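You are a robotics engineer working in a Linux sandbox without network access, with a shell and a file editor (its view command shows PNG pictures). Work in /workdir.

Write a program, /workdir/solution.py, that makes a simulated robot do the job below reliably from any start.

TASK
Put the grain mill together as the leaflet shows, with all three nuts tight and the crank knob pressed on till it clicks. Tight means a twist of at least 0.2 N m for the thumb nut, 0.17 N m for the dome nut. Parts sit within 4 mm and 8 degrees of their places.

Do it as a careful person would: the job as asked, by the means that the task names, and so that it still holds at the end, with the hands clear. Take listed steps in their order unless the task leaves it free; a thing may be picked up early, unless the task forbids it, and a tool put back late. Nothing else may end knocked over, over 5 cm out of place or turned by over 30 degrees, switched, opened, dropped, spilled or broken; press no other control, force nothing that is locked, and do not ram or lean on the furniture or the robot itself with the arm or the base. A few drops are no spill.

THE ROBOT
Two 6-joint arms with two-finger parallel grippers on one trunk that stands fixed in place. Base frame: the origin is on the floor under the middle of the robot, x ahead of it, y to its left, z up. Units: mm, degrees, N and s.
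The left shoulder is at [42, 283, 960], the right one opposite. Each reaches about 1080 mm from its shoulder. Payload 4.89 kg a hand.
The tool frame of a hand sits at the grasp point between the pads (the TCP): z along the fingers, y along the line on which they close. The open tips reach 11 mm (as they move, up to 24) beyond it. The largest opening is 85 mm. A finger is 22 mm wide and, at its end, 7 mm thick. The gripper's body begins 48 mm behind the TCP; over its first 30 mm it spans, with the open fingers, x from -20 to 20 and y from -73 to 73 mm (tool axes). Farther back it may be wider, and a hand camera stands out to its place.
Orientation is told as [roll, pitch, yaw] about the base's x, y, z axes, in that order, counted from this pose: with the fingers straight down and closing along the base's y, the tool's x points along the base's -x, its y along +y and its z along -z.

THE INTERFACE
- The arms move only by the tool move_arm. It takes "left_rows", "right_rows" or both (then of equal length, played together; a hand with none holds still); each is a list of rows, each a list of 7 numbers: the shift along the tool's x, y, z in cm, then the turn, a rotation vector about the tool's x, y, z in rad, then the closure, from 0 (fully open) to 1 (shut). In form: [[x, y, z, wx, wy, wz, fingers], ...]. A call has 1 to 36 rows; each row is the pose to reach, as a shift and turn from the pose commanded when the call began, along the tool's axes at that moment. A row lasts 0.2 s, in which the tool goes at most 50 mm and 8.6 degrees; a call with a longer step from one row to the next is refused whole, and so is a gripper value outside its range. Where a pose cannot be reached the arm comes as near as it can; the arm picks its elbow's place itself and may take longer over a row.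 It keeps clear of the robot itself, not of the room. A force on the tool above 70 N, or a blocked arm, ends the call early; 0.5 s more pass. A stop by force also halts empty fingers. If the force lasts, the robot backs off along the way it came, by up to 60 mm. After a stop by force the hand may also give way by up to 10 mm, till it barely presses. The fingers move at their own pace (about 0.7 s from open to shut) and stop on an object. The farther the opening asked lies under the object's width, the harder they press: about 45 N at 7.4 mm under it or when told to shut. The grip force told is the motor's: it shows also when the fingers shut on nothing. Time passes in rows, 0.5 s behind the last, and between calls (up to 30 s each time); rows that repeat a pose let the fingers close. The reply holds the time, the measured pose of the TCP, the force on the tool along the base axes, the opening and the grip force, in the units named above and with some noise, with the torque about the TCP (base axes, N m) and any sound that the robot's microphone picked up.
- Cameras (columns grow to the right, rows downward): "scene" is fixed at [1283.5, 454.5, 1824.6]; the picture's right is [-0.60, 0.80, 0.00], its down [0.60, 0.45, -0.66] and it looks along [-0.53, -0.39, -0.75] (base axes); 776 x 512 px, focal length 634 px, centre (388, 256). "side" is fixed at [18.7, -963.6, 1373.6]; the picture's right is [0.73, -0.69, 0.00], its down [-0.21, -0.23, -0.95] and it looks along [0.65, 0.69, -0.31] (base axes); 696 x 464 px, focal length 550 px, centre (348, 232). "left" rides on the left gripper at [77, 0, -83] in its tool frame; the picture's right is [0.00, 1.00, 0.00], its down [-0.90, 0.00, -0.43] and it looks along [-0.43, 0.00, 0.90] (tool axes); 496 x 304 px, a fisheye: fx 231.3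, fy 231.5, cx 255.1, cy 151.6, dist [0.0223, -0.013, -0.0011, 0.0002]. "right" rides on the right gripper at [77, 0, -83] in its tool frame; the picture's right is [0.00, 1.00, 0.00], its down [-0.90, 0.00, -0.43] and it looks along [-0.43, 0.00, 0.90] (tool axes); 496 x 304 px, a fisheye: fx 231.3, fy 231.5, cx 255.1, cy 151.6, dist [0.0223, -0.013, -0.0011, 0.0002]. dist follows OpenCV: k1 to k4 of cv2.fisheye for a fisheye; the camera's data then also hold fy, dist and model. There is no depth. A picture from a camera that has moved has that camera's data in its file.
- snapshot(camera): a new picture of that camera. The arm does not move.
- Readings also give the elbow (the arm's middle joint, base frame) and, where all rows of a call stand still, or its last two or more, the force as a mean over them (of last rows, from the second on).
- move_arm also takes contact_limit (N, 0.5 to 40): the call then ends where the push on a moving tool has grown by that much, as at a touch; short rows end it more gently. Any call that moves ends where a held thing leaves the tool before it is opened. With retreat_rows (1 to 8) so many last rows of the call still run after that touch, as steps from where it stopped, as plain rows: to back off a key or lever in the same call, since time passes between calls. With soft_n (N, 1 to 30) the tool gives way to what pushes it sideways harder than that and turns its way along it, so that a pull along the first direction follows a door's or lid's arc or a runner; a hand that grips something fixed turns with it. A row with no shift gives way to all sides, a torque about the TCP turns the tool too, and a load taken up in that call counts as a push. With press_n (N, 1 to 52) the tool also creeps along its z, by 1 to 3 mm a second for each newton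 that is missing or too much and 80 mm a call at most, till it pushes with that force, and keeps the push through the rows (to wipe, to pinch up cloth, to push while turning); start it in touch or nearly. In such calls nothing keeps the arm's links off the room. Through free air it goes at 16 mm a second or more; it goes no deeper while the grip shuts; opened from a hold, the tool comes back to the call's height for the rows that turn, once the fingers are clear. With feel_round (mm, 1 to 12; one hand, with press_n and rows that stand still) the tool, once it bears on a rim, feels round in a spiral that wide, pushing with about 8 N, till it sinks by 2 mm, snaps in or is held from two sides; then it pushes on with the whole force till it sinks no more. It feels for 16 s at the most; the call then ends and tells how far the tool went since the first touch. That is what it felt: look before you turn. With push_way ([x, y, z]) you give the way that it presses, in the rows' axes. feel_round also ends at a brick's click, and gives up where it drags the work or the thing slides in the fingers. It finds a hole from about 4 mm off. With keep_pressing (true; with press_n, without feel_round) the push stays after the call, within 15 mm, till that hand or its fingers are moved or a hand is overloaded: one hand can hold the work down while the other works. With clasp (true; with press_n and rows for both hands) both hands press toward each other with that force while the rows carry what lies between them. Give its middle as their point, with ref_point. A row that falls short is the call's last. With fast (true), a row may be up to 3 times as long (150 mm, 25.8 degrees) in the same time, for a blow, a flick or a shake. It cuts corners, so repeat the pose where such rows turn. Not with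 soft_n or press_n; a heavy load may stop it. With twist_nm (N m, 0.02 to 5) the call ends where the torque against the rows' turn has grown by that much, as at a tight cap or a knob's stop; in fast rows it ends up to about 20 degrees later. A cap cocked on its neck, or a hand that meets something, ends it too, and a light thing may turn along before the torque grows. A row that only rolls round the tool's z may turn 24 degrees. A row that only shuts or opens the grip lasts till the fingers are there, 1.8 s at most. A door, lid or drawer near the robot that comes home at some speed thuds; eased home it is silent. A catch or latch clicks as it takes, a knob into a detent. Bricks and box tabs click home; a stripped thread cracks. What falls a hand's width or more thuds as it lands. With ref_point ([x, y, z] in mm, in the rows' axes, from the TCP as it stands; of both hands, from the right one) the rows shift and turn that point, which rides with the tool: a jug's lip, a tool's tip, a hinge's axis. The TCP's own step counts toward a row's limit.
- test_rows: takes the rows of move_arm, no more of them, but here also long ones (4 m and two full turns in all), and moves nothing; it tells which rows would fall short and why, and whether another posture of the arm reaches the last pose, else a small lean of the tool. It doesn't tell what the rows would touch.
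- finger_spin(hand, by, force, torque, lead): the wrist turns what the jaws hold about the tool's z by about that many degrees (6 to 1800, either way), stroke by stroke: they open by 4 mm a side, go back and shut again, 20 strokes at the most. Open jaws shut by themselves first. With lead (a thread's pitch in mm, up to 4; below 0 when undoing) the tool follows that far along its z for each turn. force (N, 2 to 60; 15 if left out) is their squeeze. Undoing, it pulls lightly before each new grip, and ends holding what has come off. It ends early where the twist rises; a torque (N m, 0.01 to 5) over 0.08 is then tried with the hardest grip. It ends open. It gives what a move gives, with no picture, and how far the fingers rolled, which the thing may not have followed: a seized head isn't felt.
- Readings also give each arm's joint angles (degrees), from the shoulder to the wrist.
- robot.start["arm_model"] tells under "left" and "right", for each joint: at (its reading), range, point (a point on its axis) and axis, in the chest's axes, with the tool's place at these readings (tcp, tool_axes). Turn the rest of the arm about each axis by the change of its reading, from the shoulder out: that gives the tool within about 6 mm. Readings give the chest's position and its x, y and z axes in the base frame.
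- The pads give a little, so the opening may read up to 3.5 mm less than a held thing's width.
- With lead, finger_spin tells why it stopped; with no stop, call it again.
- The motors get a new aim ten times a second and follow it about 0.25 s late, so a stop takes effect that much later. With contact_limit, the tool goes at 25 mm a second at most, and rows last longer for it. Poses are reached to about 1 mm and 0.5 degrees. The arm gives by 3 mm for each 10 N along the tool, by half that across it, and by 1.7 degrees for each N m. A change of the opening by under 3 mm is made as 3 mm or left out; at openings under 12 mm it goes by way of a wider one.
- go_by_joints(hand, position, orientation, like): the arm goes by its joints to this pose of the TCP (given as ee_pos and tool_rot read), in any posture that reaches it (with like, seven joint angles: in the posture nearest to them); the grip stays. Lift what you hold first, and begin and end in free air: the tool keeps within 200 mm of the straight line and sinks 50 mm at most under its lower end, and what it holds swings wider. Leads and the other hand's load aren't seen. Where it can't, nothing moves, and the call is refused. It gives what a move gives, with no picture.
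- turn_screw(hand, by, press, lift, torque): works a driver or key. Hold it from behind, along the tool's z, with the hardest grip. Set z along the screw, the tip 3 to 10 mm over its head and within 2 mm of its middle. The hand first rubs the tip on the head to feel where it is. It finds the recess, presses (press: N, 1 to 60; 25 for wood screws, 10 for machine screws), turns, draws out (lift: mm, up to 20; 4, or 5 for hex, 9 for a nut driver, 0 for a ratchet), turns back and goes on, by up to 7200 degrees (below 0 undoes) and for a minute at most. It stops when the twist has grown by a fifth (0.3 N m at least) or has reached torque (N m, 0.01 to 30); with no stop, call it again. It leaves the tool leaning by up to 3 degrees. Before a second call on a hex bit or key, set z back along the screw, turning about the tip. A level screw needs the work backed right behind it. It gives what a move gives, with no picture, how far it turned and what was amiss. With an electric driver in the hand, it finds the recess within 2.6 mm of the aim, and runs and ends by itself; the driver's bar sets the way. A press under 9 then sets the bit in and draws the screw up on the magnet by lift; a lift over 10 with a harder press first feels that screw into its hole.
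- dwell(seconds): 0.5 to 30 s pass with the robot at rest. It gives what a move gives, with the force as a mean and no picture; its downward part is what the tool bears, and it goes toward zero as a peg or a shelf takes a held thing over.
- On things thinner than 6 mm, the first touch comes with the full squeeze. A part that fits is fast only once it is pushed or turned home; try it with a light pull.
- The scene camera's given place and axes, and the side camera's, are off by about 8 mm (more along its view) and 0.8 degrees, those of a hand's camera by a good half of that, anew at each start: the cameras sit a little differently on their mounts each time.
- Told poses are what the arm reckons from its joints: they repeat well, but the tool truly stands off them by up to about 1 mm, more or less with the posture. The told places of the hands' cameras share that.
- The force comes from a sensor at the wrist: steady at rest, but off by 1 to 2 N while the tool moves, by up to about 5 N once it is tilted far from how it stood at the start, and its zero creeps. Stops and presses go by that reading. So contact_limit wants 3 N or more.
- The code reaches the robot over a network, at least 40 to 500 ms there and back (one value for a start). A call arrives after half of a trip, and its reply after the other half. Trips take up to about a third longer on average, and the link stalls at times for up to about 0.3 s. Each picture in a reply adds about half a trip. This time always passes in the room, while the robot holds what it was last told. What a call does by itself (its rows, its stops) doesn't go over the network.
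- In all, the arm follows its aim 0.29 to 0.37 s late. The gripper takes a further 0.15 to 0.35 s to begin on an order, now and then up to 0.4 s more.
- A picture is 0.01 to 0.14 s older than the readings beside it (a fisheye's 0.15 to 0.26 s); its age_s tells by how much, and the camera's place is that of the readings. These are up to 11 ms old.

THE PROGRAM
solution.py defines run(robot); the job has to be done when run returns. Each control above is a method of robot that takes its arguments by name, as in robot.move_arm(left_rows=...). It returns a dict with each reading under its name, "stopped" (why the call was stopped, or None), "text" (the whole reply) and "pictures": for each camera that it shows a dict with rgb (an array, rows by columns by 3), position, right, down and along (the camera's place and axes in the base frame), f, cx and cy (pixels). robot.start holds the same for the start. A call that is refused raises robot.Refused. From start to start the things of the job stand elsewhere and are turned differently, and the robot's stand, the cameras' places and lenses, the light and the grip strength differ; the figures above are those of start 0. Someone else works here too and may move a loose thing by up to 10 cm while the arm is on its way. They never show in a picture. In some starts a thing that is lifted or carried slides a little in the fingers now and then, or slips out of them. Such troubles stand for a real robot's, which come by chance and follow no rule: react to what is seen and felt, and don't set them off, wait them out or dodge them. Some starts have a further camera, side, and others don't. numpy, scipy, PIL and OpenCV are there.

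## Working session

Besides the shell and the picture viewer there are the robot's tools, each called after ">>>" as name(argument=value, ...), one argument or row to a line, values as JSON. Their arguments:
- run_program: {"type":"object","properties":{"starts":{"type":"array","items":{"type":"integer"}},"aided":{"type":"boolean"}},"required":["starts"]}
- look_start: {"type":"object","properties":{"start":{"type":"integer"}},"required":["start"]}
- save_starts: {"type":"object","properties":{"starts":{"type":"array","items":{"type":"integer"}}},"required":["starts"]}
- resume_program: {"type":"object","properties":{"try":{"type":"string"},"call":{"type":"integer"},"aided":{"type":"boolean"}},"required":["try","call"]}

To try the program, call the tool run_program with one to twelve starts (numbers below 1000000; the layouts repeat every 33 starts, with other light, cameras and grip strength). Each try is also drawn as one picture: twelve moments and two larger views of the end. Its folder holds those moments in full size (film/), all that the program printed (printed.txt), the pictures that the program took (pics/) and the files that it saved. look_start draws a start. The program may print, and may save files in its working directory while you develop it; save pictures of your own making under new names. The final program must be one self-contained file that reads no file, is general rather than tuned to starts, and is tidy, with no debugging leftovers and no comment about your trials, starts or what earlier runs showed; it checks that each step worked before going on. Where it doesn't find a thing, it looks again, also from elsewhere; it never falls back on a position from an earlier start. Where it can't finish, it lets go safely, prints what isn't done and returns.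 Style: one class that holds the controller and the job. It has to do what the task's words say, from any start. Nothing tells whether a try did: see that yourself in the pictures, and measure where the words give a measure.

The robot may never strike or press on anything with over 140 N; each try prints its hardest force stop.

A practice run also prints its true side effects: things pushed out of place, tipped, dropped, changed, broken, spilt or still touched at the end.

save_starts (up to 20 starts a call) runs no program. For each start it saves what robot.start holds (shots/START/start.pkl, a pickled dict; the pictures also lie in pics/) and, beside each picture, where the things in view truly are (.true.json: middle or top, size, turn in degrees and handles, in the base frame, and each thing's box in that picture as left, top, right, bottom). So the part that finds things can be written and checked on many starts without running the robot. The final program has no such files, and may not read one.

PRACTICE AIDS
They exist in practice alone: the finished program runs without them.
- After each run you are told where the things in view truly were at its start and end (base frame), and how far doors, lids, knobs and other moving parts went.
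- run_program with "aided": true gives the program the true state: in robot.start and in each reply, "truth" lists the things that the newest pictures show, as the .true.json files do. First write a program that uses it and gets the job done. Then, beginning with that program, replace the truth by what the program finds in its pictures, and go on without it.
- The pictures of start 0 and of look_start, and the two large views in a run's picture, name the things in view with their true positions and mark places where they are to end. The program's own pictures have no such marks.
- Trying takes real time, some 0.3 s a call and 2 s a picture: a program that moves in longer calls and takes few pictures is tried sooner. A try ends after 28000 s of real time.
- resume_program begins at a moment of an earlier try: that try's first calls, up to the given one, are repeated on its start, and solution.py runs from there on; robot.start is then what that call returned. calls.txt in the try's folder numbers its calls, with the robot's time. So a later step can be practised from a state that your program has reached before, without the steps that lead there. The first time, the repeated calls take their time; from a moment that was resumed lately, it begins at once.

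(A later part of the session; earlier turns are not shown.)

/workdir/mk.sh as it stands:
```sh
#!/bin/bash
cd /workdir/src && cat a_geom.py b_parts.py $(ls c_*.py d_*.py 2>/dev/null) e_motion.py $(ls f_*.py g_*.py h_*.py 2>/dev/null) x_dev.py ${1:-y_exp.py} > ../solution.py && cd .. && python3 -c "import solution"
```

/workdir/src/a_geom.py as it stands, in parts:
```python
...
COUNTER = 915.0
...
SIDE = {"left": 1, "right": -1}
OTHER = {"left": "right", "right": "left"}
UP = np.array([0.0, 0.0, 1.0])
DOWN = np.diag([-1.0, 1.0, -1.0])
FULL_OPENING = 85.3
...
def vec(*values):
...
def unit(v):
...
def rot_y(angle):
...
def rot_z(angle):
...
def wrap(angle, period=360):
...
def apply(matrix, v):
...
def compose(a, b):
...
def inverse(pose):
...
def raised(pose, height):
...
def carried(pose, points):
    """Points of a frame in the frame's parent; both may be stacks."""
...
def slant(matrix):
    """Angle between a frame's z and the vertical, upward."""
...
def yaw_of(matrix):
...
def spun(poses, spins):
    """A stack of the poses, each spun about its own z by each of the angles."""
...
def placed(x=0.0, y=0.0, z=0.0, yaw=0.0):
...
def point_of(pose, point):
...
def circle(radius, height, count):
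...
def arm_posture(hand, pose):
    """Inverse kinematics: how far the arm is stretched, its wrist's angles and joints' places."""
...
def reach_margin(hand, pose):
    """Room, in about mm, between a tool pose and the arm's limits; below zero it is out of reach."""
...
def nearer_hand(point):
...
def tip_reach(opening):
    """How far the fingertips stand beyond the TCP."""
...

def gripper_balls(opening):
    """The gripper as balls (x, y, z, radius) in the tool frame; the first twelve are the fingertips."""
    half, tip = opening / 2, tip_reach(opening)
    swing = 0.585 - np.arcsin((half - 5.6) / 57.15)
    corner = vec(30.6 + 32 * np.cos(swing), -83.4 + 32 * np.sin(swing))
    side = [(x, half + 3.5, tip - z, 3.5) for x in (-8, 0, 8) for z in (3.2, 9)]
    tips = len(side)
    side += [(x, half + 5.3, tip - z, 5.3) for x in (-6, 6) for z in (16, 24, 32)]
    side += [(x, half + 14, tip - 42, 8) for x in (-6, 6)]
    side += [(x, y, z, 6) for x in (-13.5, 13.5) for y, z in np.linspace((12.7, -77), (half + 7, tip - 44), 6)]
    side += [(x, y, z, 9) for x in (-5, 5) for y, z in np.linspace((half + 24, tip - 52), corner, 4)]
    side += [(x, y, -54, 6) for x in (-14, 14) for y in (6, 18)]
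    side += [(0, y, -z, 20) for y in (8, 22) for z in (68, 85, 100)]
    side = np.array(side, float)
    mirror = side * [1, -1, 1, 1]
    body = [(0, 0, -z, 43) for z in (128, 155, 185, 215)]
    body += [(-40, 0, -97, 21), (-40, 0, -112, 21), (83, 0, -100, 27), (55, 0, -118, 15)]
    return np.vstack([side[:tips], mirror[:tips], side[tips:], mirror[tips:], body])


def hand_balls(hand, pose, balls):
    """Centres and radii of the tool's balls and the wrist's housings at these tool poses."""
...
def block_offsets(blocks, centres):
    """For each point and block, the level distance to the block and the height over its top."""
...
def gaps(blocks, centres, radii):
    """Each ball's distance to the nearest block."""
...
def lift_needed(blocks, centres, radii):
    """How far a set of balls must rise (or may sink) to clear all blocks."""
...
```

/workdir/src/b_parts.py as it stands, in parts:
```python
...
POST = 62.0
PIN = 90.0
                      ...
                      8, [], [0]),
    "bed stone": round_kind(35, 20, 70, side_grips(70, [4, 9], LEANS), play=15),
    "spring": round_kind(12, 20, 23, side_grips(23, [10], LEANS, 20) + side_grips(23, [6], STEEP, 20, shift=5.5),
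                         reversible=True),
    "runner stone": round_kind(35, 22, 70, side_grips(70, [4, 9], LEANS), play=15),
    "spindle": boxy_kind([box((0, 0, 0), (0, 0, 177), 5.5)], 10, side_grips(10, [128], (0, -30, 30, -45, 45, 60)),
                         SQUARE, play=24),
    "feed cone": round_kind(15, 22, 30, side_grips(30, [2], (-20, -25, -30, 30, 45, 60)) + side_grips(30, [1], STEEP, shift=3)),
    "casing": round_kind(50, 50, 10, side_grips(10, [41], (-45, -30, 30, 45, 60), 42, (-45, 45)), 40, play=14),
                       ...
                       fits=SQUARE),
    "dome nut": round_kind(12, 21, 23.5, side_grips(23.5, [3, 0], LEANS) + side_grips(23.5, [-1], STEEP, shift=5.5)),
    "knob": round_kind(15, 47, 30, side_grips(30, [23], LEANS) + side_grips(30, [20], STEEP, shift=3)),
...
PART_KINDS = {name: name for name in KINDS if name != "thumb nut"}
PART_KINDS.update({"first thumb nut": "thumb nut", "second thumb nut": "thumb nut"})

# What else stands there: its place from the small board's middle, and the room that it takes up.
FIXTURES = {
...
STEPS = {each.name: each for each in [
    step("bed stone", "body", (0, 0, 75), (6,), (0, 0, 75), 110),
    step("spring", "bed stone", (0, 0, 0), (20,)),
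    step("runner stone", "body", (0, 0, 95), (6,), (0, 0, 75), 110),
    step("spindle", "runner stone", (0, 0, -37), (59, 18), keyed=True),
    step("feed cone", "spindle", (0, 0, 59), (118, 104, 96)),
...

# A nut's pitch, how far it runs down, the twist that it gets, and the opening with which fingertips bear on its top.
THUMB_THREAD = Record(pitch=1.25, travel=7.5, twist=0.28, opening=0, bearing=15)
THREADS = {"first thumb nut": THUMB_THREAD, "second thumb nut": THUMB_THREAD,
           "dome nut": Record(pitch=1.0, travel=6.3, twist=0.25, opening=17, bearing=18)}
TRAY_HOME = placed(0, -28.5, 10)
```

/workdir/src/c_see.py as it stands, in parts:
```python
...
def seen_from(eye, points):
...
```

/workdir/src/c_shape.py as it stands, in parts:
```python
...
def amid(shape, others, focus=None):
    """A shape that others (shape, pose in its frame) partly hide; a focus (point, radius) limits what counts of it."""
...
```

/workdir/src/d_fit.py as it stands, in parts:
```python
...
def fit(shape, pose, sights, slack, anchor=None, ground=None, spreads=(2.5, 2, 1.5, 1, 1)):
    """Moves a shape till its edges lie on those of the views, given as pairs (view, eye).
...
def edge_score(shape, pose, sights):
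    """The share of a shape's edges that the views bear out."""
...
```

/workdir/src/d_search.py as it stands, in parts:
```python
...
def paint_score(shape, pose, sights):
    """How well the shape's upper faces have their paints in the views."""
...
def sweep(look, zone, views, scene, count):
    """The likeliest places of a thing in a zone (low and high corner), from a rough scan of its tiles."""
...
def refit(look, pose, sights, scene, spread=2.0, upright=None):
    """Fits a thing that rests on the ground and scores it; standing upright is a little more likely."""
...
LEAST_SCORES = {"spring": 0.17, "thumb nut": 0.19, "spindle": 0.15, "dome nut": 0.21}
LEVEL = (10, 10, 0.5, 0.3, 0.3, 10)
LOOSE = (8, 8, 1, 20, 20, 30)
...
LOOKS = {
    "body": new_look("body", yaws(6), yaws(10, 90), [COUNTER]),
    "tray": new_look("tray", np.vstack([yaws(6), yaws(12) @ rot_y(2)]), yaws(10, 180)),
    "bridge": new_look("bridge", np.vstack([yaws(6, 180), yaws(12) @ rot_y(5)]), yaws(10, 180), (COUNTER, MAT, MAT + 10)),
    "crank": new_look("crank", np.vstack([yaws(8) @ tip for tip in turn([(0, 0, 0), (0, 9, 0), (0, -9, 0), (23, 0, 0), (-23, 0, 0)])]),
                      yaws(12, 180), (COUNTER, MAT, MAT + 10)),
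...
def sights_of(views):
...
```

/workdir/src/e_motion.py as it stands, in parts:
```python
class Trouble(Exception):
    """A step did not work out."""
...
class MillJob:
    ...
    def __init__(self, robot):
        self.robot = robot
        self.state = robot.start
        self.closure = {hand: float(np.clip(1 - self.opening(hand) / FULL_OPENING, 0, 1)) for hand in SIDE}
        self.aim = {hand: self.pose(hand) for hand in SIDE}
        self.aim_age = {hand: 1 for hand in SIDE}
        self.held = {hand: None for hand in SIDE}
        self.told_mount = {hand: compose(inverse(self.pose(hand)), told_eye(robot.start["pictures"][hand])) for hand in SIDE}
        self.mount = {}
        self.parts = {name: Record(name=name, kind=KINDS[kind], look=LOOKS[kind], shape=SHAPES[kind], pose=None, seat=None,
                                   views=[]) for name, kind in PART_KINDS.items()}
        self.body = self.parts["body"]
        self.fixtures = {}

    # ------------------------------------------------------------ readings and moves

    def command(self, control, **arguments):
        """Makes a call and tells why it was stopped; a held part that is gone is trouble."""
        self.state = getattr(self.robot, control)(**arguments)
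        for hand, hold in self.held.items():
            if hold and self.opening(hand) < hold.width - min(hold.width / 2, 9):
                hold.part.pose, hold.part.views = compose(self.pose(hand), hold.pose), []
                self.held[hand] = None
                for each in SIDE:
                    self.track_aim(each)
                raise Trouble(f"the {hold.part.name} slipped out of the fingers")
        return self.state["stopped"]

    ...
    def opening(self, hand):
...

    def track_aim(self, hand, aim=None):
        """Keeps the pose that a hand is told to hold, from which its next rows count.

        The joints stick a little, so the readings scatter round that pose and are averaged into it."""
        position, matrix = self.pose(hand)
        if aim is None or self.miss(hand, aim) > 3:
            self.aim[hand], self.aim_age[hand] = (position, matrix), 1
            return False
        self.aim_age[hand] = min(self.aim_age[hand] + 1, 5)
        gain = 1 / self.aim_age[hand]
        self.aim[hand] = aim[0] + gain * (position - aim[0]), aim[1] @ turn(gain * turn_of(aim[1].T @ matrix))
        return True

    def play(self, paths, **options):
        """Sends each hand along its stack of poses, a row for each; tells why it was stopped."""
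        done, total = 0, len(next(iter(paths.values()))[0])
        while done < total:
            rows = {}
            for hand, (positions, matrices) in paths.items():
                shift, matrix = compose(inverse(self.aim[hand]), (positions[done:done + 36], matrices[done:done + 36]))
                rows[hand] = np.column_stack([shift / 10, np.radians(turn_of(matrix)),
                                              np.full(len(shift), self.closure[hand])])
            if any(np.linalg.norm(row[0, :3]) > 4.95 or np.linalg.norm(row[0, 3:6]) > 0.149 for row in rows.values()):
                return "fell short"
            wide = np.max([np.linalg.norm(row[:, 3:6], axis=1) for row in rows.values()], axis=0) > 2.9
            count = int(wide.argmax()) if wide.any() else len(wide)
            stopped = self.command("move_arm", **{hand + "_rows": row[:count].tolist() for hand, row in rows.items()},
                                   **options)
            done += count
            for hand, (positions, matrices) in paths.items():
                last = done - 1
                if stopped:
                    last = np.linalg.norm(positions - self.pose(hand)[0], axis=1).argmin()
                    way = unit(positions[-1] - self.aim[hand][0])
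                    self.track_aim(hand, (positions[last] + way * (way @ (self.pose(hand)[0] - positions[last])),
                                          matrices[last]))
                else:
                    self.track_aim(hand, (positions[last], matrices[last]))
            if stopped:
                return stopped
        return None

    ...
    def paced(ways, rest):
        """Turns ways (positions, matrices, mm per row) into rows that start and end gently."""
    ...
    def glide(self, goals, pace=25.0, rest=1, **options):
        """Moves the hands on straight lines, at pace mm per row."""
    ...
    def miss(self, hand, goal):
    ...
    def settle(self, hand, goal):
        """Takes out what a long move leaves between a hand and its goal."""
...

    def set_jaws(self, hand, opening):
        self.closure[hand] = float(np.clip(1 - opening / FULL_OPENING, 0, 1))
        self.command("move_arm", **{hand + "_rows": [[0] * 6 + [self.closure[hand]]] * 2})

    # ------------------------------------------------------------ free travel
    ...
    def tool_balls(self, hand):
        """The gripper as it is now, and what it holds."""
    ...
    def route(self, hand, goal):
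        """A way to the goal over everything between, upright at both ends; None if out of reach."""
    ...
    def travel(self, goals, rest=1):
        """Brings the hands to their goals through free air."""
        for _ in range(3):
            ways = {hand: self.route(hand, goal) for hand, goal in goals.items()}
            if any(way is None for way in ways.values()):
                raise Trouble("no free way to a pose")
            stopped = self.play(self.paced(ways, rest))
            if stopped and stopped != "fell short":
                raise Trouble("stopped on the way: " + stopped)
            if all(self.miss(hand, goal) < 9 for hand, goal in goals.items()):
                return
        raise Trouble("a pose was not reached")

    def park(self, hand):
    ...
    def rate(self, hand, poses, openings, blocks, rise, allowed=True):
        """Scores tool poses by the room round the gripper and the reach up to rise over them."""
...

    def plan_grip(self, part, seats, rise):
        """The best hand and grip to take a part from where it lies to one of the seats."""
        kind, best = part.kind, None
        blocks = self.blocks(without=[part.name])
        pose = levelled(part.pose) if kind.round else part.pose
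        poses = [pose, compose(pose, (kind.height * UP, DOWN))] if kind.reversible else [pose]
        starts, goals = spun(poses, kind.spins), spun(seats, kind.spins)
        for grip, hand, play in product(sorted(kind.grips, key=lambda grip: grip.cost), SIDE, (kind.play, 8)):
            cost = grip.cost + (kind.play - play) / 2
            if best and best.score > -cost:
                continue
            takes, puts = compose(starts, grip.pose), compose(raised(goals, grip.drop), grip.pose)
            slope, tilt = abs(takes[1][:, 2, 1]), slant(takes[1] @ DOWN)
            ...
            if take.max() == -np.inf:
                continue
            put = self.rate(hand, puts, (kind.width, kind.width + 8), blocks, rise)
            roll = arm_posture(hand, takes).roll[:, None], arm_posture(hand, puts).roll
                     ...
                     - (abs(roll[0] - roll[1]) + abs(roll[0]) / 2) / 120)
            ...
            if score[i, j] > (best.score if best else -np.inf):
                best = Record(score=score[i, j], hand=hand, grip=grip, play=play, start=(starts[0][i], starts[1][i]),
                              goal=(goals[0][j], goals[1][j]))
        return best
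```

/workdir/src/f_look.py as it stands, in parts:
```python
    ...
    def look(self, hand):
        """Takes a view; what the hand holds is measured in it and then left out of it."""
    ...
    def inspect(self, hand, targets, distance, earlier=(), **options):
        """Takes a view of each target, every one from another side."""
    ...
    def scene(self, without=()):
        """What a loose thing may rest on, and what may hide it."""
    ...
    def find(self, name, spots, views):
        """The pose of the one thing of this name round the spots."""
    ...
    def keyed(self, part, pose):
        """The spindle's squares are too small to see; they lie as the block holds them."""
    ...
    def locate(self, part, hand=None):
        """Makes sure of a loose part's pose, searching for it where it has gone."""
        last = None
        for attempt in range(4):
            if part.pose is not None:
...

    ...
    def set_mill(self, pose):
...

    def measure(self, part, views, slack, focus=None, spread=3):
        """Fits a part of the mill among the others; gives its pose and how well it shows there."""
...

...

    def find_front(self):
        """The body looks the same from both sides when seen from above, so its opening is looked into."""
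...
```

```bash
cd /workdir; python3 - <<'E'
def sub(f,a,b):
    s=open('src/'+f).read(); assert a in s,(f,a); open('src/'+f,'w').write(s.replace(a,b,1))
sub('a_geom.py','''def gripper_balls(opening):''','''def closure_for(opening):
    return float(np.clip(1 - opening / FULL_OPENING, 0, 1))


def upright(hand, tips, opening, roll):
    """The tool pose that points straight down with the fingertips at a point and the wrist rolled so."""
    position = tips + tip_reach(opening) * UP
    return position, DOWN @ rot_z(roll - arm_posture(hand, (position, DOWN)).roll)


def gripper_balls(opening):''')
sub('e_motion.py','{hand: float(np.clip(1 - self.opening(hand) / FULL_OPENING, 0, 1)) for hand in SIDE}','{hand: closure_for(self.opening(hand)) for hand in SIDE}')
sub('e_motion.py','''seat=None,
                                   views=[]) for''','''seat=None,
                                   lost_at=None, views=[], misses=[]) for''')
sub('e_motion.py','''                hold.part.pose, hold.part.views = compose(self.pose(hand), hold.pose), []
''','''                hold.part.pose, hold.part.lost_at, hold.part.views = None, self.held_pose(hand)[0], []
''')
sub('e_motion.py','''    def track_aim(self''','''    def held_pose(self, hand):
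        return compose(self.pose(hand), self.held[hand].pose)

    def track_aim(self''')
sub('e_motion.py','''    def set_jaws(self, hand, opening):
        self.closure[hand] = float(np.clip(1 - opening / FULL_OPENING, 0, 1))
        self.command("move_arm", **{hand + "_rows": [[0] * 6 + [self.closure[hand]]] * 2})
''','''    def set_jaws(self, hands, opening):
        self.closure.update({hand: closure_for(opening) for hand in hands})
        self.command("move_arm", **{hand + "_rows": [[0] * 6 + [self.closure[hand]]] * 2 for hand in hands})

    def roll(self, hand, angle, step, pitch=0.0, **options):
        """Rolls the tool about its z, by step degrees a row, following a thread of this pitch."""
        angles = np.linspace(0, angle, int(abs(angle) / step) + 2)[1:]
        rows = [[0, 0, pitch * each / 3600, 0, 0, np.radians(each), self.closure[hand]] for each in angles]
        stopped = self.command("move_arm", **{hand + "_rows": rows}, **options)
        self.track_aim(hand)
        return stopped

    def downward(self, hand):
        return (-self.aim[hand][1].T @ UP).tolist()

    def press(self, hand, force, rows, **options):
        """Pushes straight down with a steady force."""
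        self.command("move_arm", **{hand + "_rows": [[0] * 6 + [self.closure[hand]]] * rows}, press_n=force,
                     push_way=self.downward(hand), **options)
        self.track_aim(hand)
''')
sub('e_motion.py','''            if stopped and stopped != "fell short":''','''            if stopped and stopped != "fell short" and "left the tool" not in stopped:''')
sub('e_motion.py','''    def plan_grip(self, part, seats, rise):
        """The best hand and grip to take a part from where it lies to one of the seats."""
        kind, best = part.kind, None
''','''    def seat_of(self, step):
        return compose(self.parts[step.on].pose, step.seat)

    def plan_grip(self, step):
        """The best hand and grip to take a part from where it lies to its seat."""
        part = self.parts[step.name]
        kind, best, rise = part.kind, None, step.gates.max() + 10
''')
sub('e_motion.py','spun(seats, kind.spins)','spun([self.seat_of(step)], kind.fits)')
sub('e_motion.py','''            put = self.rate(''','''            for matrix in part.misses:
                take -= 15 * (np.einsum("nij,ij->n", takes[1], matrix) > 2.8)
            put = self.rate(''')
sub('e_motion.py','''start=(starts[0][i], starts[1][i]),
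                              goal=(goals[0][j], goals[1][j]))''','''start=(starts[0][i], starts[1][i]))''')
sub('f_look.py','''        last = None
        for attempt in range(4):''','''        last = part.lost_at
        for attempt in range(4):''')
s=open('src/f_look.py').read()
a=s.index('    def measure(self, part'); b=s.index('    def find_front')
s=s[:a]+'''    def measure(self, part, views, slack, focus=None, spread=3, start=None):
        """Fits a part of the mill among the others; gives its pose and how well it shows there."""
        start = start or part.pose
        others = [(other.shape, compose(inverse(start), other.pose)) for other in self.parts.values()
                  if other is not part and (other is self.body or other.seat is not None)]
        shape, sights = amid(part.shape, others, focus), sights_of(views)
        pose = fit(shape, start, sights, slack, spreads=(spread, 2.5, 2, 1.5, 1, 1))
        return Record(pose=pose, score=edge_score(shape, pose, sights))

    def measure_mill(self, views):
        found = max((self.measure(self.body, views, (4, 4, 1.5, 0.25, 0.25, 3), spread=spread) for spread in (3, 6)),
                    key=lambda found: found.score)
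        if found.score < 0.15:
            self.mill_lost = True
            raise Trouble("the mill is not where it was")
        self.set_mill(found.pose)

    def find_mill_again(self):
        last = self.body.pose
        views = self.inspect(nearer_hand(last[0]), last[0] + circle(60, 75, 3), 330)
        zone = last[0][:2] + [[-130, -130], [130, 130]]
        pose = self.find("body", sweep(LOOKS["body"], zone, views, self.scene(["body"]), 3), views)
        self.set_mill((pose[0], last[1] @ rot_z(wrap(yaw_of(pose[1]) - yaw_of(last[1]), 90))))
        self.mill_lost = False

    def measure_seat(self, step, views):
        """The pose of a step's seat, going by what shows round its mouth."""
        self.measure_mill(views)
        if step.on == "crank":
            self.measure_spin(self.parts["crank"], views, range(-12, 13, 6))
        return compose(self.measure(self.parts[step.on], views, FIRM, (step.mouth, step.around)).pose, step.seat)

    def measure_spin(self, part, views, spins, focus=None):
        """Finds how a part is turned about the spindle, trying these turns from how it was."""
        fits = [self.measure(part, views, (1, 1, 0.5, 0.3, 0.3, 5), focus, 4, compose(part.pose, placed(yaw=spin)))
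                for spin in spins]
        best = max(fits, key=lambda found: found.score * (0.3 + paint_score(part.shape, found.pose, sights_of(views))))
        self.seat(part, placed(*part.seat[0], yaw_of(self.body.pose[1].T @ best.pose[1])))

    def seat(self, part, seat):
        """Counts a part as sitting so in the mill's frame."""
        part.seat, part.pose = seat, compose(self.body.pose, seat)

    def look_at(self, part, count=2, earlier=()):
        """Views of a part of the mill, with the mill measured anew."""
        top = point_of(part.pose, part.shape.centre * [1, 1, 2])
        views = self.inspect(self.nearest_hand(top), [top] * count, 115 + 0.6 * part.shape.size, earlier, without=[part.name])
        self.measure_mill(views)
        return views

    def nearest_hand(self, point):
        return min(SIDE, key=lambda hand: np.linalg.norm(self.aim[hand][0] - point))

    def check_seat(self, part):
        """Makes sure by sight that a part sits in its seat; gives the views."""
        views = []
        for _ in range(2):
            views += self.look_at(part, earlier=views)
            found = self.measure(part, views, (2.5, 2.5, 2.5, 4, 4, 3))
            shift, matrix = compose(inverse(part.pose), found.pose)
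            if found.score > 0.6 * part.look.least and np.linalg.norm(shift) < 3.2 and slant(matrix) < 6:
                return views
        part.seat, part.views = None, []
        raise Trouble(f"the {part.name} is not in its seat")

'''+s[b:]
open('src/f_look.py','w').write(s)
sub('d_search.py','LEVEL = (10','FIRM = (1.2, 1.2, 0.5, 0.05, 0.05, 0.05)\nLEVEL = (10')
sub('e_motion.py','''        self.fixtures = {}
''','''        self.fixtures = {}
        self.mill_lost = False
''')
E
cat > src/g_handle.py <<'E'

    # ------------------------------------------------------------ taking and setting down

    def reach_for(self, step):
        """Brings an open hand over a part that is still where it was seen; gives the plan for the grip."""
        part, doubted = self.parts[step.name], None
        for _ in range(4):
            plan = part.pose is not None and self.plan_grip(step)
            self.locate(part, plan and plan.hand)
            plan = self.plan_grip(step)
            if not plan:
                raise Trouble(f"there is no room to grip the {part.name}")
            self.park(OTHER[plan.hand])
            self.closure[plan.hand] = closure_for(part.kind.width + plan.play)
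            self.travel({plan.hand: raised(compose(plan.start, plan.grip.pose), 40)}, rest=3)
            before, after = sights_of(part.views), sights_of([self.look(plan.hand)])
            pose = self.keyed(part, refit(part.look, part.pose, before + after, self.scene([part.name])).pose)
            unmoved = doubted is not None and np.linalg.norm(doubted - part.pose[0]) < 3
            if unmoved or edge_score(part.shape, pose, after) > 0.4 * edge_score(part.shape, pose, before):
                plan.start, part.pose = compose(compose(pose, inverse(part.pose)), plan.start), pose
                return plan
            doubted = part.pose[0]
        raise Trouble(f"the {part.name} does not stay in its place")

    def pick(self, step):
        """Takes a step's part up; gives the hand that holds it."""
        part, plan = self.parts[step.name], self.reach_for(step)
        hand, take = plan.hand, compose(plan.start, plan.grip.pose)
        self.glide({hand: take}, 5, contact_limit=8)
        if self.miss(hand, take) < 4:
            self.set_jaws([hand], 0)
        if self.miss(hand, take) > 4 or abs(self.opening(hand) - part.kind.width) > 3.5:
            part.misses.append(take[1])
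            raise Trouble(f"the grip on the {part.name} missed")
        planned = inverse(plan.grip.pose)
        position = compose(inverse(self.pose(hand)), plan.start)[0]
        self.held[hand] = Record(part=part, pose=(position * [1, 0, 1] + planned[0] * [0, 1, 0], planned[1]),
                                 width=self.opening(hand), drop=plan.grip.drop, origin=plan.start)
        self.shift(hand, 36 * UP, 8, rest=0)
        return hand

    def holding_at(self, hand, pose, height=0.0):
        """The tool pose that holds the part so high over a pose."""
        return raised(compose(pose, inverse(self.held[hand].pose)), height)

    def descend(self, hand, goal, gates, lowest):
        """Lets the held part down over a goal till it touches, slowly at the gates; tells how high it then is."""
        heights = np.arange(self.held_pose(hand)[0][2] - goal[0][2], lowest - 1, -1.0)
        if len(heights) > 1:
            slow = (abs(heights[1:, None] - gates).min(1) < 4) | (heights[1:] < lowest + 10)
            positions, matrix = self.holding_at(hand, goal, heights)
            way = positions, np.array([matrix] * len(heights)), np.where(slow, 1.3, 5)
            self.play(self.paced({hand: way}, 1), contact_limit=5)
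        return self.held_pose(hand)[0][2] - goal[0][2]

    def release(self, hand):
        hold, pose = self.held[hand], self.held_pose(hand)
        self.held[hand], hold.part.pose = None, pose
        self.set_jaws([hand], max(hold.width + 9, 14))

    def let_go(self, hand):
        """Puts what a hand holds back where it was taken, or takes the fingers off what they grip."""
        hold = self.held[hand]
        if hold:
            self.travel({hand: self.holding_at(hand, hold.origin, 36)})
            self.descend(hand, hold.origin, vec(30, 12), -4)
            self.release(hand)
        elif self.closure[hand] == 1 and self.opening(hand) > 2:
            self.set_jaws([hand], self.opening(hand) + 9)

    # ------------------------------------------------------------ putting parts in

    def best_spin(self, hand, step):
        """How to turn the held part in its seat, so that the hand has room and reach."""
        hold = self.held[hand]
        kind = hold.part.kind
        puts = self.holding_at(hand, spun([self.seat_of(step)], kind.fits), hold.drop)
        score = self.rate(hand, puts, (hold.width, hold.width + 8), self.blocks(), step.gates.max() + 10)
        score -= abs(arm_posture(hand, puts).roll - arm_posture(hand, self.aim[hand]).roll) / 120
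        if score.max() == -np.inf:
            raise Trouble(f"the {step.name} cannot be put in from this grip")
        return kind.fits[score.argmax()]

    def peer_past(self, hand, step, goal):
        """Looks at a seat with the held part drawn aside, from over everything that the mill could put in the way."""
        over, balls = self.holding_at(hand, goal, step.gates.max()), self.held[hand].part.kind.balls
        away = unit(over[1][:, 0] * [-1, -1, 0])
        aside = over[0] + away * (20 + (balls[:, 3] - balls[:, :3] @ goal[1].T @ away).max()), over[1]
        centres, radii = hand_balls(hand, aside, self.tool_balls(hand))
        least = max(lift_needed(self.blocks(), centres, radii + 12), 0)
        for lift in (max(COUNTER + 205 - (centres[:, 2] - radii).min(), least), least):
            if self.route(hand, raised(aside, lift)) is not None:
                self.travel({hand: raised(aside, lift)}, rest=3)
                return [self.look(hand)]
        return self.inspect(hand, [point_of(self.parts[step.on].pose, step.mouth)], 220)

    def aim_at_seat(self, hand, step):
        """Brings the held part over its seat and measures both; gives the pose that it is to take."""
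        spin = placed(yaw=self.best_spin(hand, step))
        views = self.peer_past(hand, step, compose(self.seat_of(step), spin))
        goal = compose(self.measure_seat(step, views), spin)
        self.travel({hand: self.holding_at(hand, goal, step.gates.max() + 8)}, rest=3)
        goal = compose(self.measure_seat(step, views + [self.look(hand)]), spin)
        self.settle(hand, self.holding_at(hand, goal, step.gates.max() + 8))
        return goal

    def wiggle(self, hand):
        """Twists the held part to and fro under a light push, till its square drops in."""
        start = self.held_pose(hand)
        for first, last in ((0, 48), (48, -48), (-48, 0)):
            now = self.held_pose(hand)[0], start[1]
            poses = self.holding_at(hand, spun([now], np.linspace(first, last, abs(last - first) // 4 + 1)[1:]))
            self.play({hand: poses}, press_n=4, push_way=self.downward(hand))
            self.track_aim(hand)
            if start[0][2] - self.held_pose(hand)[0][2] > 3:
                return

    def work_in(self, hand, step, goal):
        """Lowers the held part into its seat, feeling for the way where it catches; tells whether it got there."""
        drop, stuck = self.held[hand].drop, np.inf
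        for _ in range(len(step.gates) + 2):
            height = self.descend(hand, goal, step.gates, drop - 3 if drop else -6)
            if height < drop + min(3, step.gates.min() / 2):
                return True
            if height > stuck - 1.5:
                return False
            stuck = height
            if step.keyed and height < step.gates.min() + 3:
                self.wiggle(hand)
            else:
                self.press(hand, 8, 3, feel_round=3)
            position, matrix = self.held_pose(hand)
            goal = np.append(position[:2], goal[0][2]), rot_z(yaw_of(matrix))
        return False

    def put_in(self, name):
        """Takes a part and sets it in its seat."""
        step, part = STEPS[name], self.parts[name]
        hand = self.pick(step)
        for _ in range(3):
            goal = self.aim_at_seat(hand, step)
            if self.work_in(hand, step, goal):
                self.release(hand)
                seat = compose(inverse(self.body.pose), self.seat_of(step))
                self.seat(part, placed(*seat[0], yaw_of(self.body.pose[1].T @ part.pose[1])))
                return
            self.glide({hand: raised(self.aim[hand], goal[0][2] + step.gates.max() + 8 - self.held_pose(hand)[0][2])}, 8)
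        raise Trouble(f"the {name} does not go into its seat")

    # ------------------------------------------------------------ moving the mill

    @staticmethod
    def spare_reach(pose):
        """How much reach upright hands have to spare over the three nuts of a mill that stands so."""
        spots = carried(pose, np.array([[POST, 0, 245], [-POST, 0, 245], [0, 0, 290]]))
        return np.max([reach_margin(hand, (spots, np.broadcast_to(DOWN, spots.shape + (3,)))) for hand in SIDE], 0).min(-1)

    def best_site(self):
        """A free place between the boards where the nuts are in reach and the opening faces the robot."""
        board = self.fixtures["small board"][0]
        places = np.array([(board[0] + x, board[1] + y, COUNTER) for x in range(-45, 40, 5) for y in range(180, 280, 5)])
        sites = places, np.broadcast_to(rot_z(-90), (len(places), 3, 3))
        balls = self.body.kind.balls[self.body.kind.balls[:, 2] == 0]
        blocks = self.blocks(without=["body"])[1:]
        room = gaps(blocks[block_offsets(blocks, places.mean(0))[0] < 200], carried(sites, balls[:, :3]), 0).min(-1)
        score = (np.minimum(self.spare_reach(sites), 25) + np.minimum(room, 20) + 3 * np.minimum(room, 6)
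                 - np.linalg.norm(places - self.body.pose[0], axis=1) / 10)
        return places[score.argmax()], rot_z(-90)

    def carry_mill(self, goal):
        """Lifts the body by its two posts, a hand on each, and sets it down a quarter turn at most from how it was."""
        start = self.body.pose
        share, spin = np.linspace(0, 1, 12), wrap(yaw_of(goal[1]) - yaw_of(start[1]))
        way = start[0] + np.outer(share, (goal[0] - start[0]) * [1, 1, 0]), start[1] @ rot_z(spin * share)
        balls = self.body.kind.balls
        lift = np.clip(lift_needed(self.blocks(without=["body"])[1:], carried(way, balls[:, :3]), balls[:, 3]).max(), 0, 60) + 10
        grips, backs = {}, {}
        for hand, side in SIDE.items():
            matrix = rot_z(180 + 115 * side) @ rot_y(-40) @ DOWN
            posts = carried(way, vec(side * POST * np.sign(way[1][6, 1, 0]), 0, 172)[None])[:, 0]
            grips[hand] = posts - matrix[:, 2] * (tip_reach(8) - 12), matrix
            backs[hand] = 15 * UP - 40 * matrix[:, 2]
            self.closure[hand] = closure_for(32)
        self.travel({hand: (places[0] + backs[hand], matrix) for hand, (places, matrix) in grips.items()})
        if not self.glide({hand: (places[0], matrix) for hand, (places, matrix) in grips.items()}, 5, contact_limit=8):
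            self.set_jaws(SIDE, 0)
        if all(abs(self.opening(hand) - 8) < 3 for hand in SIDE):
            self.glide({hand: raised(self.aim[hand], lift) for hand in SIDE}, 8)
            self.play(self.paced({hand: (places + lift * UP, np.array([matrix] * len(places)), 8)
                                  for hand, (places, matrix) in grips.items()}, 1))
            self.glide({hand: (places[-1] - 1.5 * UP, matrix) for hand, (places, matrix) in grips.items()}, 2.5)
            self.set_mill((way[0][-1], way[1][-1]))
        self.set_jaws(SIDE, 32)
        self.glide({hand: (self.aim[hand][0] + backs[hand], self.aim[hand][1]) for hand in SIDE})

    def site_mill(self):
        """Turns and moves the body where its nuts would be out of reach or its opening faces away."""
        for _ in range(5):
            spin = wrap(-90 - yaw_of(self.body.pose[1]))
            if abs(spin) < 30 and self.spare_reach(self.body.pose) > 4:
                return
            goal = self.best_site()
            self.carry_mill(goal if abs(spin) < 105 else (goal[0], self.body.pose[1] @ rot_z(90 * np.sign(spin))))
            self.look_at(self.body)
        raise Trouble("the body could not be brought into reach")
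E
cat > src/h_job.py <<'E'

    # ------------------------------------------------------------ nuts

    def upright_hand(self, point):
        return max(SIDE, key=lambda hand: reach_margin(hand, (point + 50 * UP, DOWN)))

    def wrist(self, hand):
        return arm_posture(hand, self.aim[hand]).roll

    def hover_over(self, hand, part, opening, roll):
        """Brings an upright hand over a round part of the mill; gives the middle of the part's foot."""
        self.closure[hand] = closure_for(opening)
        self.travel({hand: upright(hand, part.pose[0] + (part.kind.height + 15) * UP, part.kind.width, roll)}, rest=3)
        views = [self.look(hand)]
        self.measure_mill(views)
        return np.append(self.measure(part, views, FIRM).pose[0][:2], part.pose[0][2])

    def come_onto(self, hand, nut, roll=-155):
        """Sets the open fingers round a nut."""
        foot = self.hover_over(hand, nut, nut.kind.width + 9, roll)
        grip = upright(hand, foot + 4 * UP, nut.kind.width, roll)
        self.glide({hand: (np.append(grip[0][:2], self.aim[hand][0][2]), grip[1])}, 10)
        self.glide({hand: grip}, 4, contact_limit=8)
        if self.miss(hand, grip) > 4:
            raise Trouble(f"the fingers did not get round the {nut.name}")

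    def stroke(self, hand, nut, angle, step, twist):
        """Takes a new grip on a nut and turns it; tells whether the twist was reached."""
        wide = closure_for(nut.kind.width + 9)
        back = -155 - self.wrist(hand)
        rows = [[0, 0, 0, 0, 0, np.radians(each), wide] for each in np.linspace(0, back, int(abs(back) / 23) + 2)]
        self.closure[hand] = 1.0
        self.command("move_arm", **{hand + "_rows": rows + [rows[-1], rows[-1][:6] + [1.0]]})
        self.track_aim(hand)
        if abs(self.opening(hand) - nut.kind.width) > 3.5:
            raise Trouble(f"the {nut.name} is not between the fingers")
        return "torque" in (self.roll(hand, angle, step, THREADS[nut.name].pitch, twist_nm=twist) or "")

    def run_down(self, hand, nut):
        """Spins a nut down its thread till it bears."""
        thread, turned = THREADS[nut.name], 0
        full = 360 * (nut.seat[0][2] - thread.home) / thread.pitch
        for _ in range(int(full / 315) + 4):
            bears = self.stroke(hand, nut, 315, 22, 0.16)
            turned += self.wrist(hand) + 155
            if bears and turned > 0.8 * full:
                break
        self.seat(nut, placed(*nut.seat[0][:2], thread.home))

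    def touch_top(self, hand, top, opening):
        """Brings the fingertips from straight above onto a point; tells how high over it they touch."""
        self.set_jaws([hand], opening)
        self.glide({hand: (top + (tip_reach(opening) + 7) * UP, self.aim[hand][1])}, 10)
        if not self.shift(hand, -13 * UP, 1.3, contact_limit=4):
            raise Trouble("the fingertips touched nothing")
        return self.pose(hand)[0][2] - tip_reach(opening) - top[2]

    def tighten(self, hand, nut):
        """Twists a nut tight; where the grip slips on it, the fingertips turn it while pressing on its top."""
        thread = THREADS[nut.name]
        tight = any(self.stroke(hand, nut, 260, 8, thread.twist) for _ in range(2))
        self.set_jaws([hand], nut.kind.width + 9)
        top = np.append(self.aim[hand][0][:2], nut.pose[0][2] + thread.bearing)
        for _ in range(0 if tight else 3):
            self.glide({hand: upright(hand, top + 14 * UP, 0, -120)}, 10)
            self.touch_top(hand, top, thread.opening)
            self.press(hand, 50, 6, keep_pressing=True)
            tight = any("torque" in (self.roll(hand, 130, 4, press_n=50, keep_pressing=True, twist_nm=thread.twist) or "")
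                        for _ in range(1))
            self.shift(hand, 22 * UP, 5)
            self.track_aim(hand)
            if tight:
                break
        if not tight:
            self.undone.append(f"the {nut.name} may not be tight")

    def screw_on(self, name, tighten):
        """Runs a thumb nut down, if it is not down yet, and tightens it if that is asked."""
        nut = self.parts[name]
        hand = self.upright_hand(nut.pose[0])
        self.park(OTHER[hand])
        self.come_onto(hand, nut)
        if nut.seat[0][2] > THREADS[name].home + 1:
            self.run_down(hand, nut)
        if tighten:
            self.tighten(hand, nut)
        self.let_go(hand)

    def block_crank(self, hand):
        """Puts shut fingers into the crank's way, so that the spindle cannot turn along; gives where it will rest."""
        bearings = SIDE[hand] * 110 + np.arange(-45.0, 46, 5)
        matrices = rot_z(bearings) @ rot_y(45) @ rot_z(180) @ DOWN
        poses = self.body.pose[0] + apply(rot_z(bearings), vec(84, 0, 212)) - tip_reach(0) * matrices[:, :, 2], matrices
        free = abs(wrap(bearings - yaw_of(self.parts["crank"].pose[1]))) > 30
        score = self.rate(hand, poses, (0,), self.blocks(), 40, free) - abs(bearings - SIDE[hand] * 110) / 30
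        if score.max() == -np.inf:
            raise Trouble("the crank cannot be held")
        self.closure[hand] = 1.0
        self.travel({hand: (poses[0][score.argmax()], matrices[score.argmax()])})
        return bearings[score.argmax()] + 17

    def find_crank(self):
        crank, nut = self.parts["crank"], self.parts["dome nut"]
        views = self.inspect(self.nearest_hand(nut.pose[0]), [nut.pose[0]] * 2, 190, without=["dome nut"])
        self.measure_mill(views)
        self.measure_spin(crank, views, range(0, 360, 6))

    def screw_on_dome_nut(self):
        nut, crank = self.parts["dome nut"], self.parts["crank"]
        hand = self.upright_hand(nut.pose[0])
        self.find_crank()
        self.park(hand)
        rest = self.block_crank(OTHER[hand])
        self.come_onto(hand, nut)
        self.run_down(hand, nut)
        self.tighten(hand, nut)
        self.let_go(hand)
        self.seat(crank, placed(*crank.seat[0], rest - yaw_of(self.body.pose[1])))
        self.park(OTHER[hand])
        self.find_crank()

    # ------------------------------------------------------------ crank, knob and tray

    def press_knob(self):
        """Presses the knob onto its pin till it clicks."""
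        knob = self.parts["knob"]
        hand = self.upright_hand(knob.pose[0])
        self.park(OTHER[hand])
        top = self.hover_over(hand, knob, 40, 0) + knob.kind.height * UP
        height = self.touch_top(hand, top, 0)
        clicked = False
        for force in (28, 42):
            if not clicked:
                self.press(hand, force, 10)
                clicked = "heard" in self.state["text"]
        self.shift(hand, 25 * UP, 8)
        self.track_aim(hand)
        if not clicked and min(height, self.touch_top(hand, top, 0)) > -1.3:
            raise Trouble("the knob did not click")
        self.seat(knob, compose(self.parts["crank"].seat, placed(PIN, 0, 8)))
        self.closure[hand] = closure_for(40)

    def set_crank(self):
        """Turns the crank by its nut till it points as the leaflet shows."""
        crank, nut, knob = (self.parts[name] for name in ("crank", "dome nut", "knob"))
        for _ in range(4):
            off = yaw_of(crank.seat[1])
            if abs(off) < 3:
                return
            hand = self.upright_hand(nut.pose[0])
            self.park(OTHER[hand])
            self.come_onto(hand, nut, -off / 2)
            self.set_jaws([hand], 0)
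            self.roll(hand, off, 8)
            self.let_go(hand)
            self.seat(crank, placed(*crank.seat[0]))
            knob.seat = knob.pose = None
            self.shift(hand, 50 * UP)
            self.find_crank()
            self.seat(knob, compose(crank.seat, placed(PIN, 0, 8)))
        self.undone.append("the crank does not point as in the leaflet")

    def slide_tray_in(self):
        """Takes the tray by a wall and slides it into the body as far as the fingers allow."""
        step, tray = STEPS["tray"], self.parts["tray"]
        hand = self.pick(step)

        def move(across, depth, up, pace, **options):
            """Goes to a place in the body's frame; tells how far in the tray is there."""
            self.glide({hand: self.holding_at(hand, compose(self.body.pose, placed(across, depth, 11.4 + up)))}, pace, **options)
            return seen_from(self.body.pose, self.held_pose(hand)[0])[1]

        for _ in range(3):
            views = []
            for height in (70, 11.4):
                self.travel({hand: self.holding_at(hand, compose(self.body.pose, placed(0, -166, height)))}, rest=3)
                views.append(self.look(hand))
                self.measure_mill(views)
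            for across, up in ((0, 0), (0, 1.2), (0, -1.2), (2, 0), (-2, 0), (2, 1.5), (-2, 1.5), (2, -1.5), (-2, -1.5)):
                move(across, -158, up, 10)
                if move(across, -138, up, 1.5, contact_limit=5) < -142:
                    continue
                if any(move(across, step.seat[0][1], up, 3, contact_limit=limit) > -92 for limit in (6, 6, 8)):
                    self.release(hand)
                    self.seat(tray, placed(0, seen_from(self.body.pose, tray.pose[0])[1], 10))
                    return
            move(0, -166, 0, 8)
        raise Trouble("the tray does not go into the body")

    def push_tray_home(self):
        """Pushes the tray in by its knob with shut fingertips."""
        tray, inward = self.parts["tray"], self.body.pose[1][:, 1]
        matrices = np.array([self.body.pose[1] @ rot_z(-90) @ rot_y(45) @ rot_z(spin) @ DOWN for spin in (0, 180)])
        poses = point_of(tray.pose, (0, -100, 13)) - tip_reach(0) * matrices[:, :, 2], matrices
        scores = {hand: self.rate(hand, poses, (0,), self.blocks(), 40) - np.linalg.norm(self.aim[hand][0] - poses[0][0]) / 200
                  for hand in SIDE}
        hand = max(SIDE, key=lambda hand: scores[hand].max())
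        self.park(OTHER[hand])
        self.travel({hand: raised(self.aim[hand], 0)})
        self.closure[hand] = 1.0
        start = poses[0][scores[hand].argmax()], matrices[scores[hand].argmax()]
        self.travel({hand: start})
        way = 15.7 + TRAY_HOME[0][1] - tray.seat[0][1]
        for length, pace in ((way - 8, 4), (way + 6, 1.3)):
            self.glide({hand: (start[0] + length * inward, start[1])}, pace, contact_limit=6)
        short = way - (self.pose(hand)[0] - start[0]) @ inward
        self.shift(hand, -25 * inward, 10)
        self.seat(tray, compose(TRAY_HOME, placed(y=-short * (short > 3))))
        self.closure[hand] = closure_for(40)
        if short > 3:
            raise Trouble("the tray is not home")

    # ------------------------------------------------------------ the job

    def attempt(self, action, *arguments):
        """Does a piece of the job, starting it afresh when something goes wrong."""
        for left in (3, 2, 1, 0):
            try:
                if self.mill_lost:
                    self.find_mill_again()
                return action(*arguments)
            except (Trouble, self.robot.Refused) as trouble:
                print(trouble)
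                self.come_clear()
                if not left:
                    raise Trouble(str(trouble)) from trouble

    def come_clear(self):
        for hand in SIDE:
            for _ in range(2):
                try:
                    self.let_go(hand)
                    self.park(hand)
                    break
                except (Trouble, self.robot.Refused) as trouble:
                    print(trouble)

    def mount_part(self, name):
        """Puts a part in, unless it is in already, and checks that it sits."""
        part = self.parts[name]
        if part.seat is None:
            self.put_in(name)
        if name == "crank":
            self.seat(part, (part.seat[0], rot_z(yaw_of(part.seat[1])) @ rot_y(6)))
        views = self.check_seat(part)
        if name == "runner stone":
            self.measure_spin(part, views, range(0, 90, 9), (vec(0, 0, 22), 9))

    def mount_thumb_nut(self, name, tighten):
        if self.parts[name].seat is None:
            self.mount_part(name)
        self.screw_on(name, tighten)
        self.check_seat(self.parts[name])

    def mount_dome_nut(self):
        if self.parts["dome nut"].seat is None:
            self.mount_part("dome nut")
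        self.screw_on_dome_nut()
        self.check_seat(self.parts["dome nut"])

    def mount_knob(self):
        self.mount_part("knob")
        self.press_knob()

    def mount_tray(self):
        if self.parts["tray"].seat is None:
            self.slide_tray_in()
        self.push_tray_home()
        self.check_seat(self.parts["tray"])

    def pieces(self):
        """The job in the leaflet's order: what each piece does, and how."""
        def mount(*names):
            return [(f"fit the {name}", self.mount_part, name) for name in names]

        return [("find the parts", self.take_stock), ("find the body's opening", self.find_front),
                ("set the body right", self.site_mill),
                *mount("bed stone", "spring", "runner stone", "spindle", "feed cone", "casing", "hopper", "bridge"),
                ("run the first thumb nut down", self.mount_thumb_nut, "first thumb nut", False),
                ("tighten the second thumb nut", self.mount_thumb_nut, "second thumb nut", True),
                ("tighten the first thumb nut", self.mount_thumb_nut, "first thumb nut", True),
                *mount("bushing", "collar", "crank"),
                ("tighten the dome nut", self.mount_dome_nut), ("press the knob on", self.mount_knob),
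                ("set the crank", self.set_crank), ("slide the tray in", self.mount_tray)]

    def run(self):
        pieces = self.pieces()
        try:
            while pieces:
                self.attempt(*pieces[0][1:])
                pieces.pop(0)
        except Trouble:
            self.undone += [piece[0] for piece in pieces]
        self.come_clear()
        print("Not done: " + "; ".join(self.undone) if self.undone else "The mill is put together.")
E
python3 - <<'E'
def sub(f,a,b):
    s=open('/workdir/src/'+f).read(); assert a in s,(f,a); open('/workdir/src/'+f,'w').write(s.replace(a,b,1))
sub('b_parts.py','how far it runs down,','its height when down,')
sub('b_parts.py','travel=7.5','home=185'); sub('b_parts.py','travel=6.3','home=223')
sub('e_motion.py','''        self.mill_lost = False
''','''        self.mill_lost = False
        self.undone = []
''')
E
```

```text
(no output)
```

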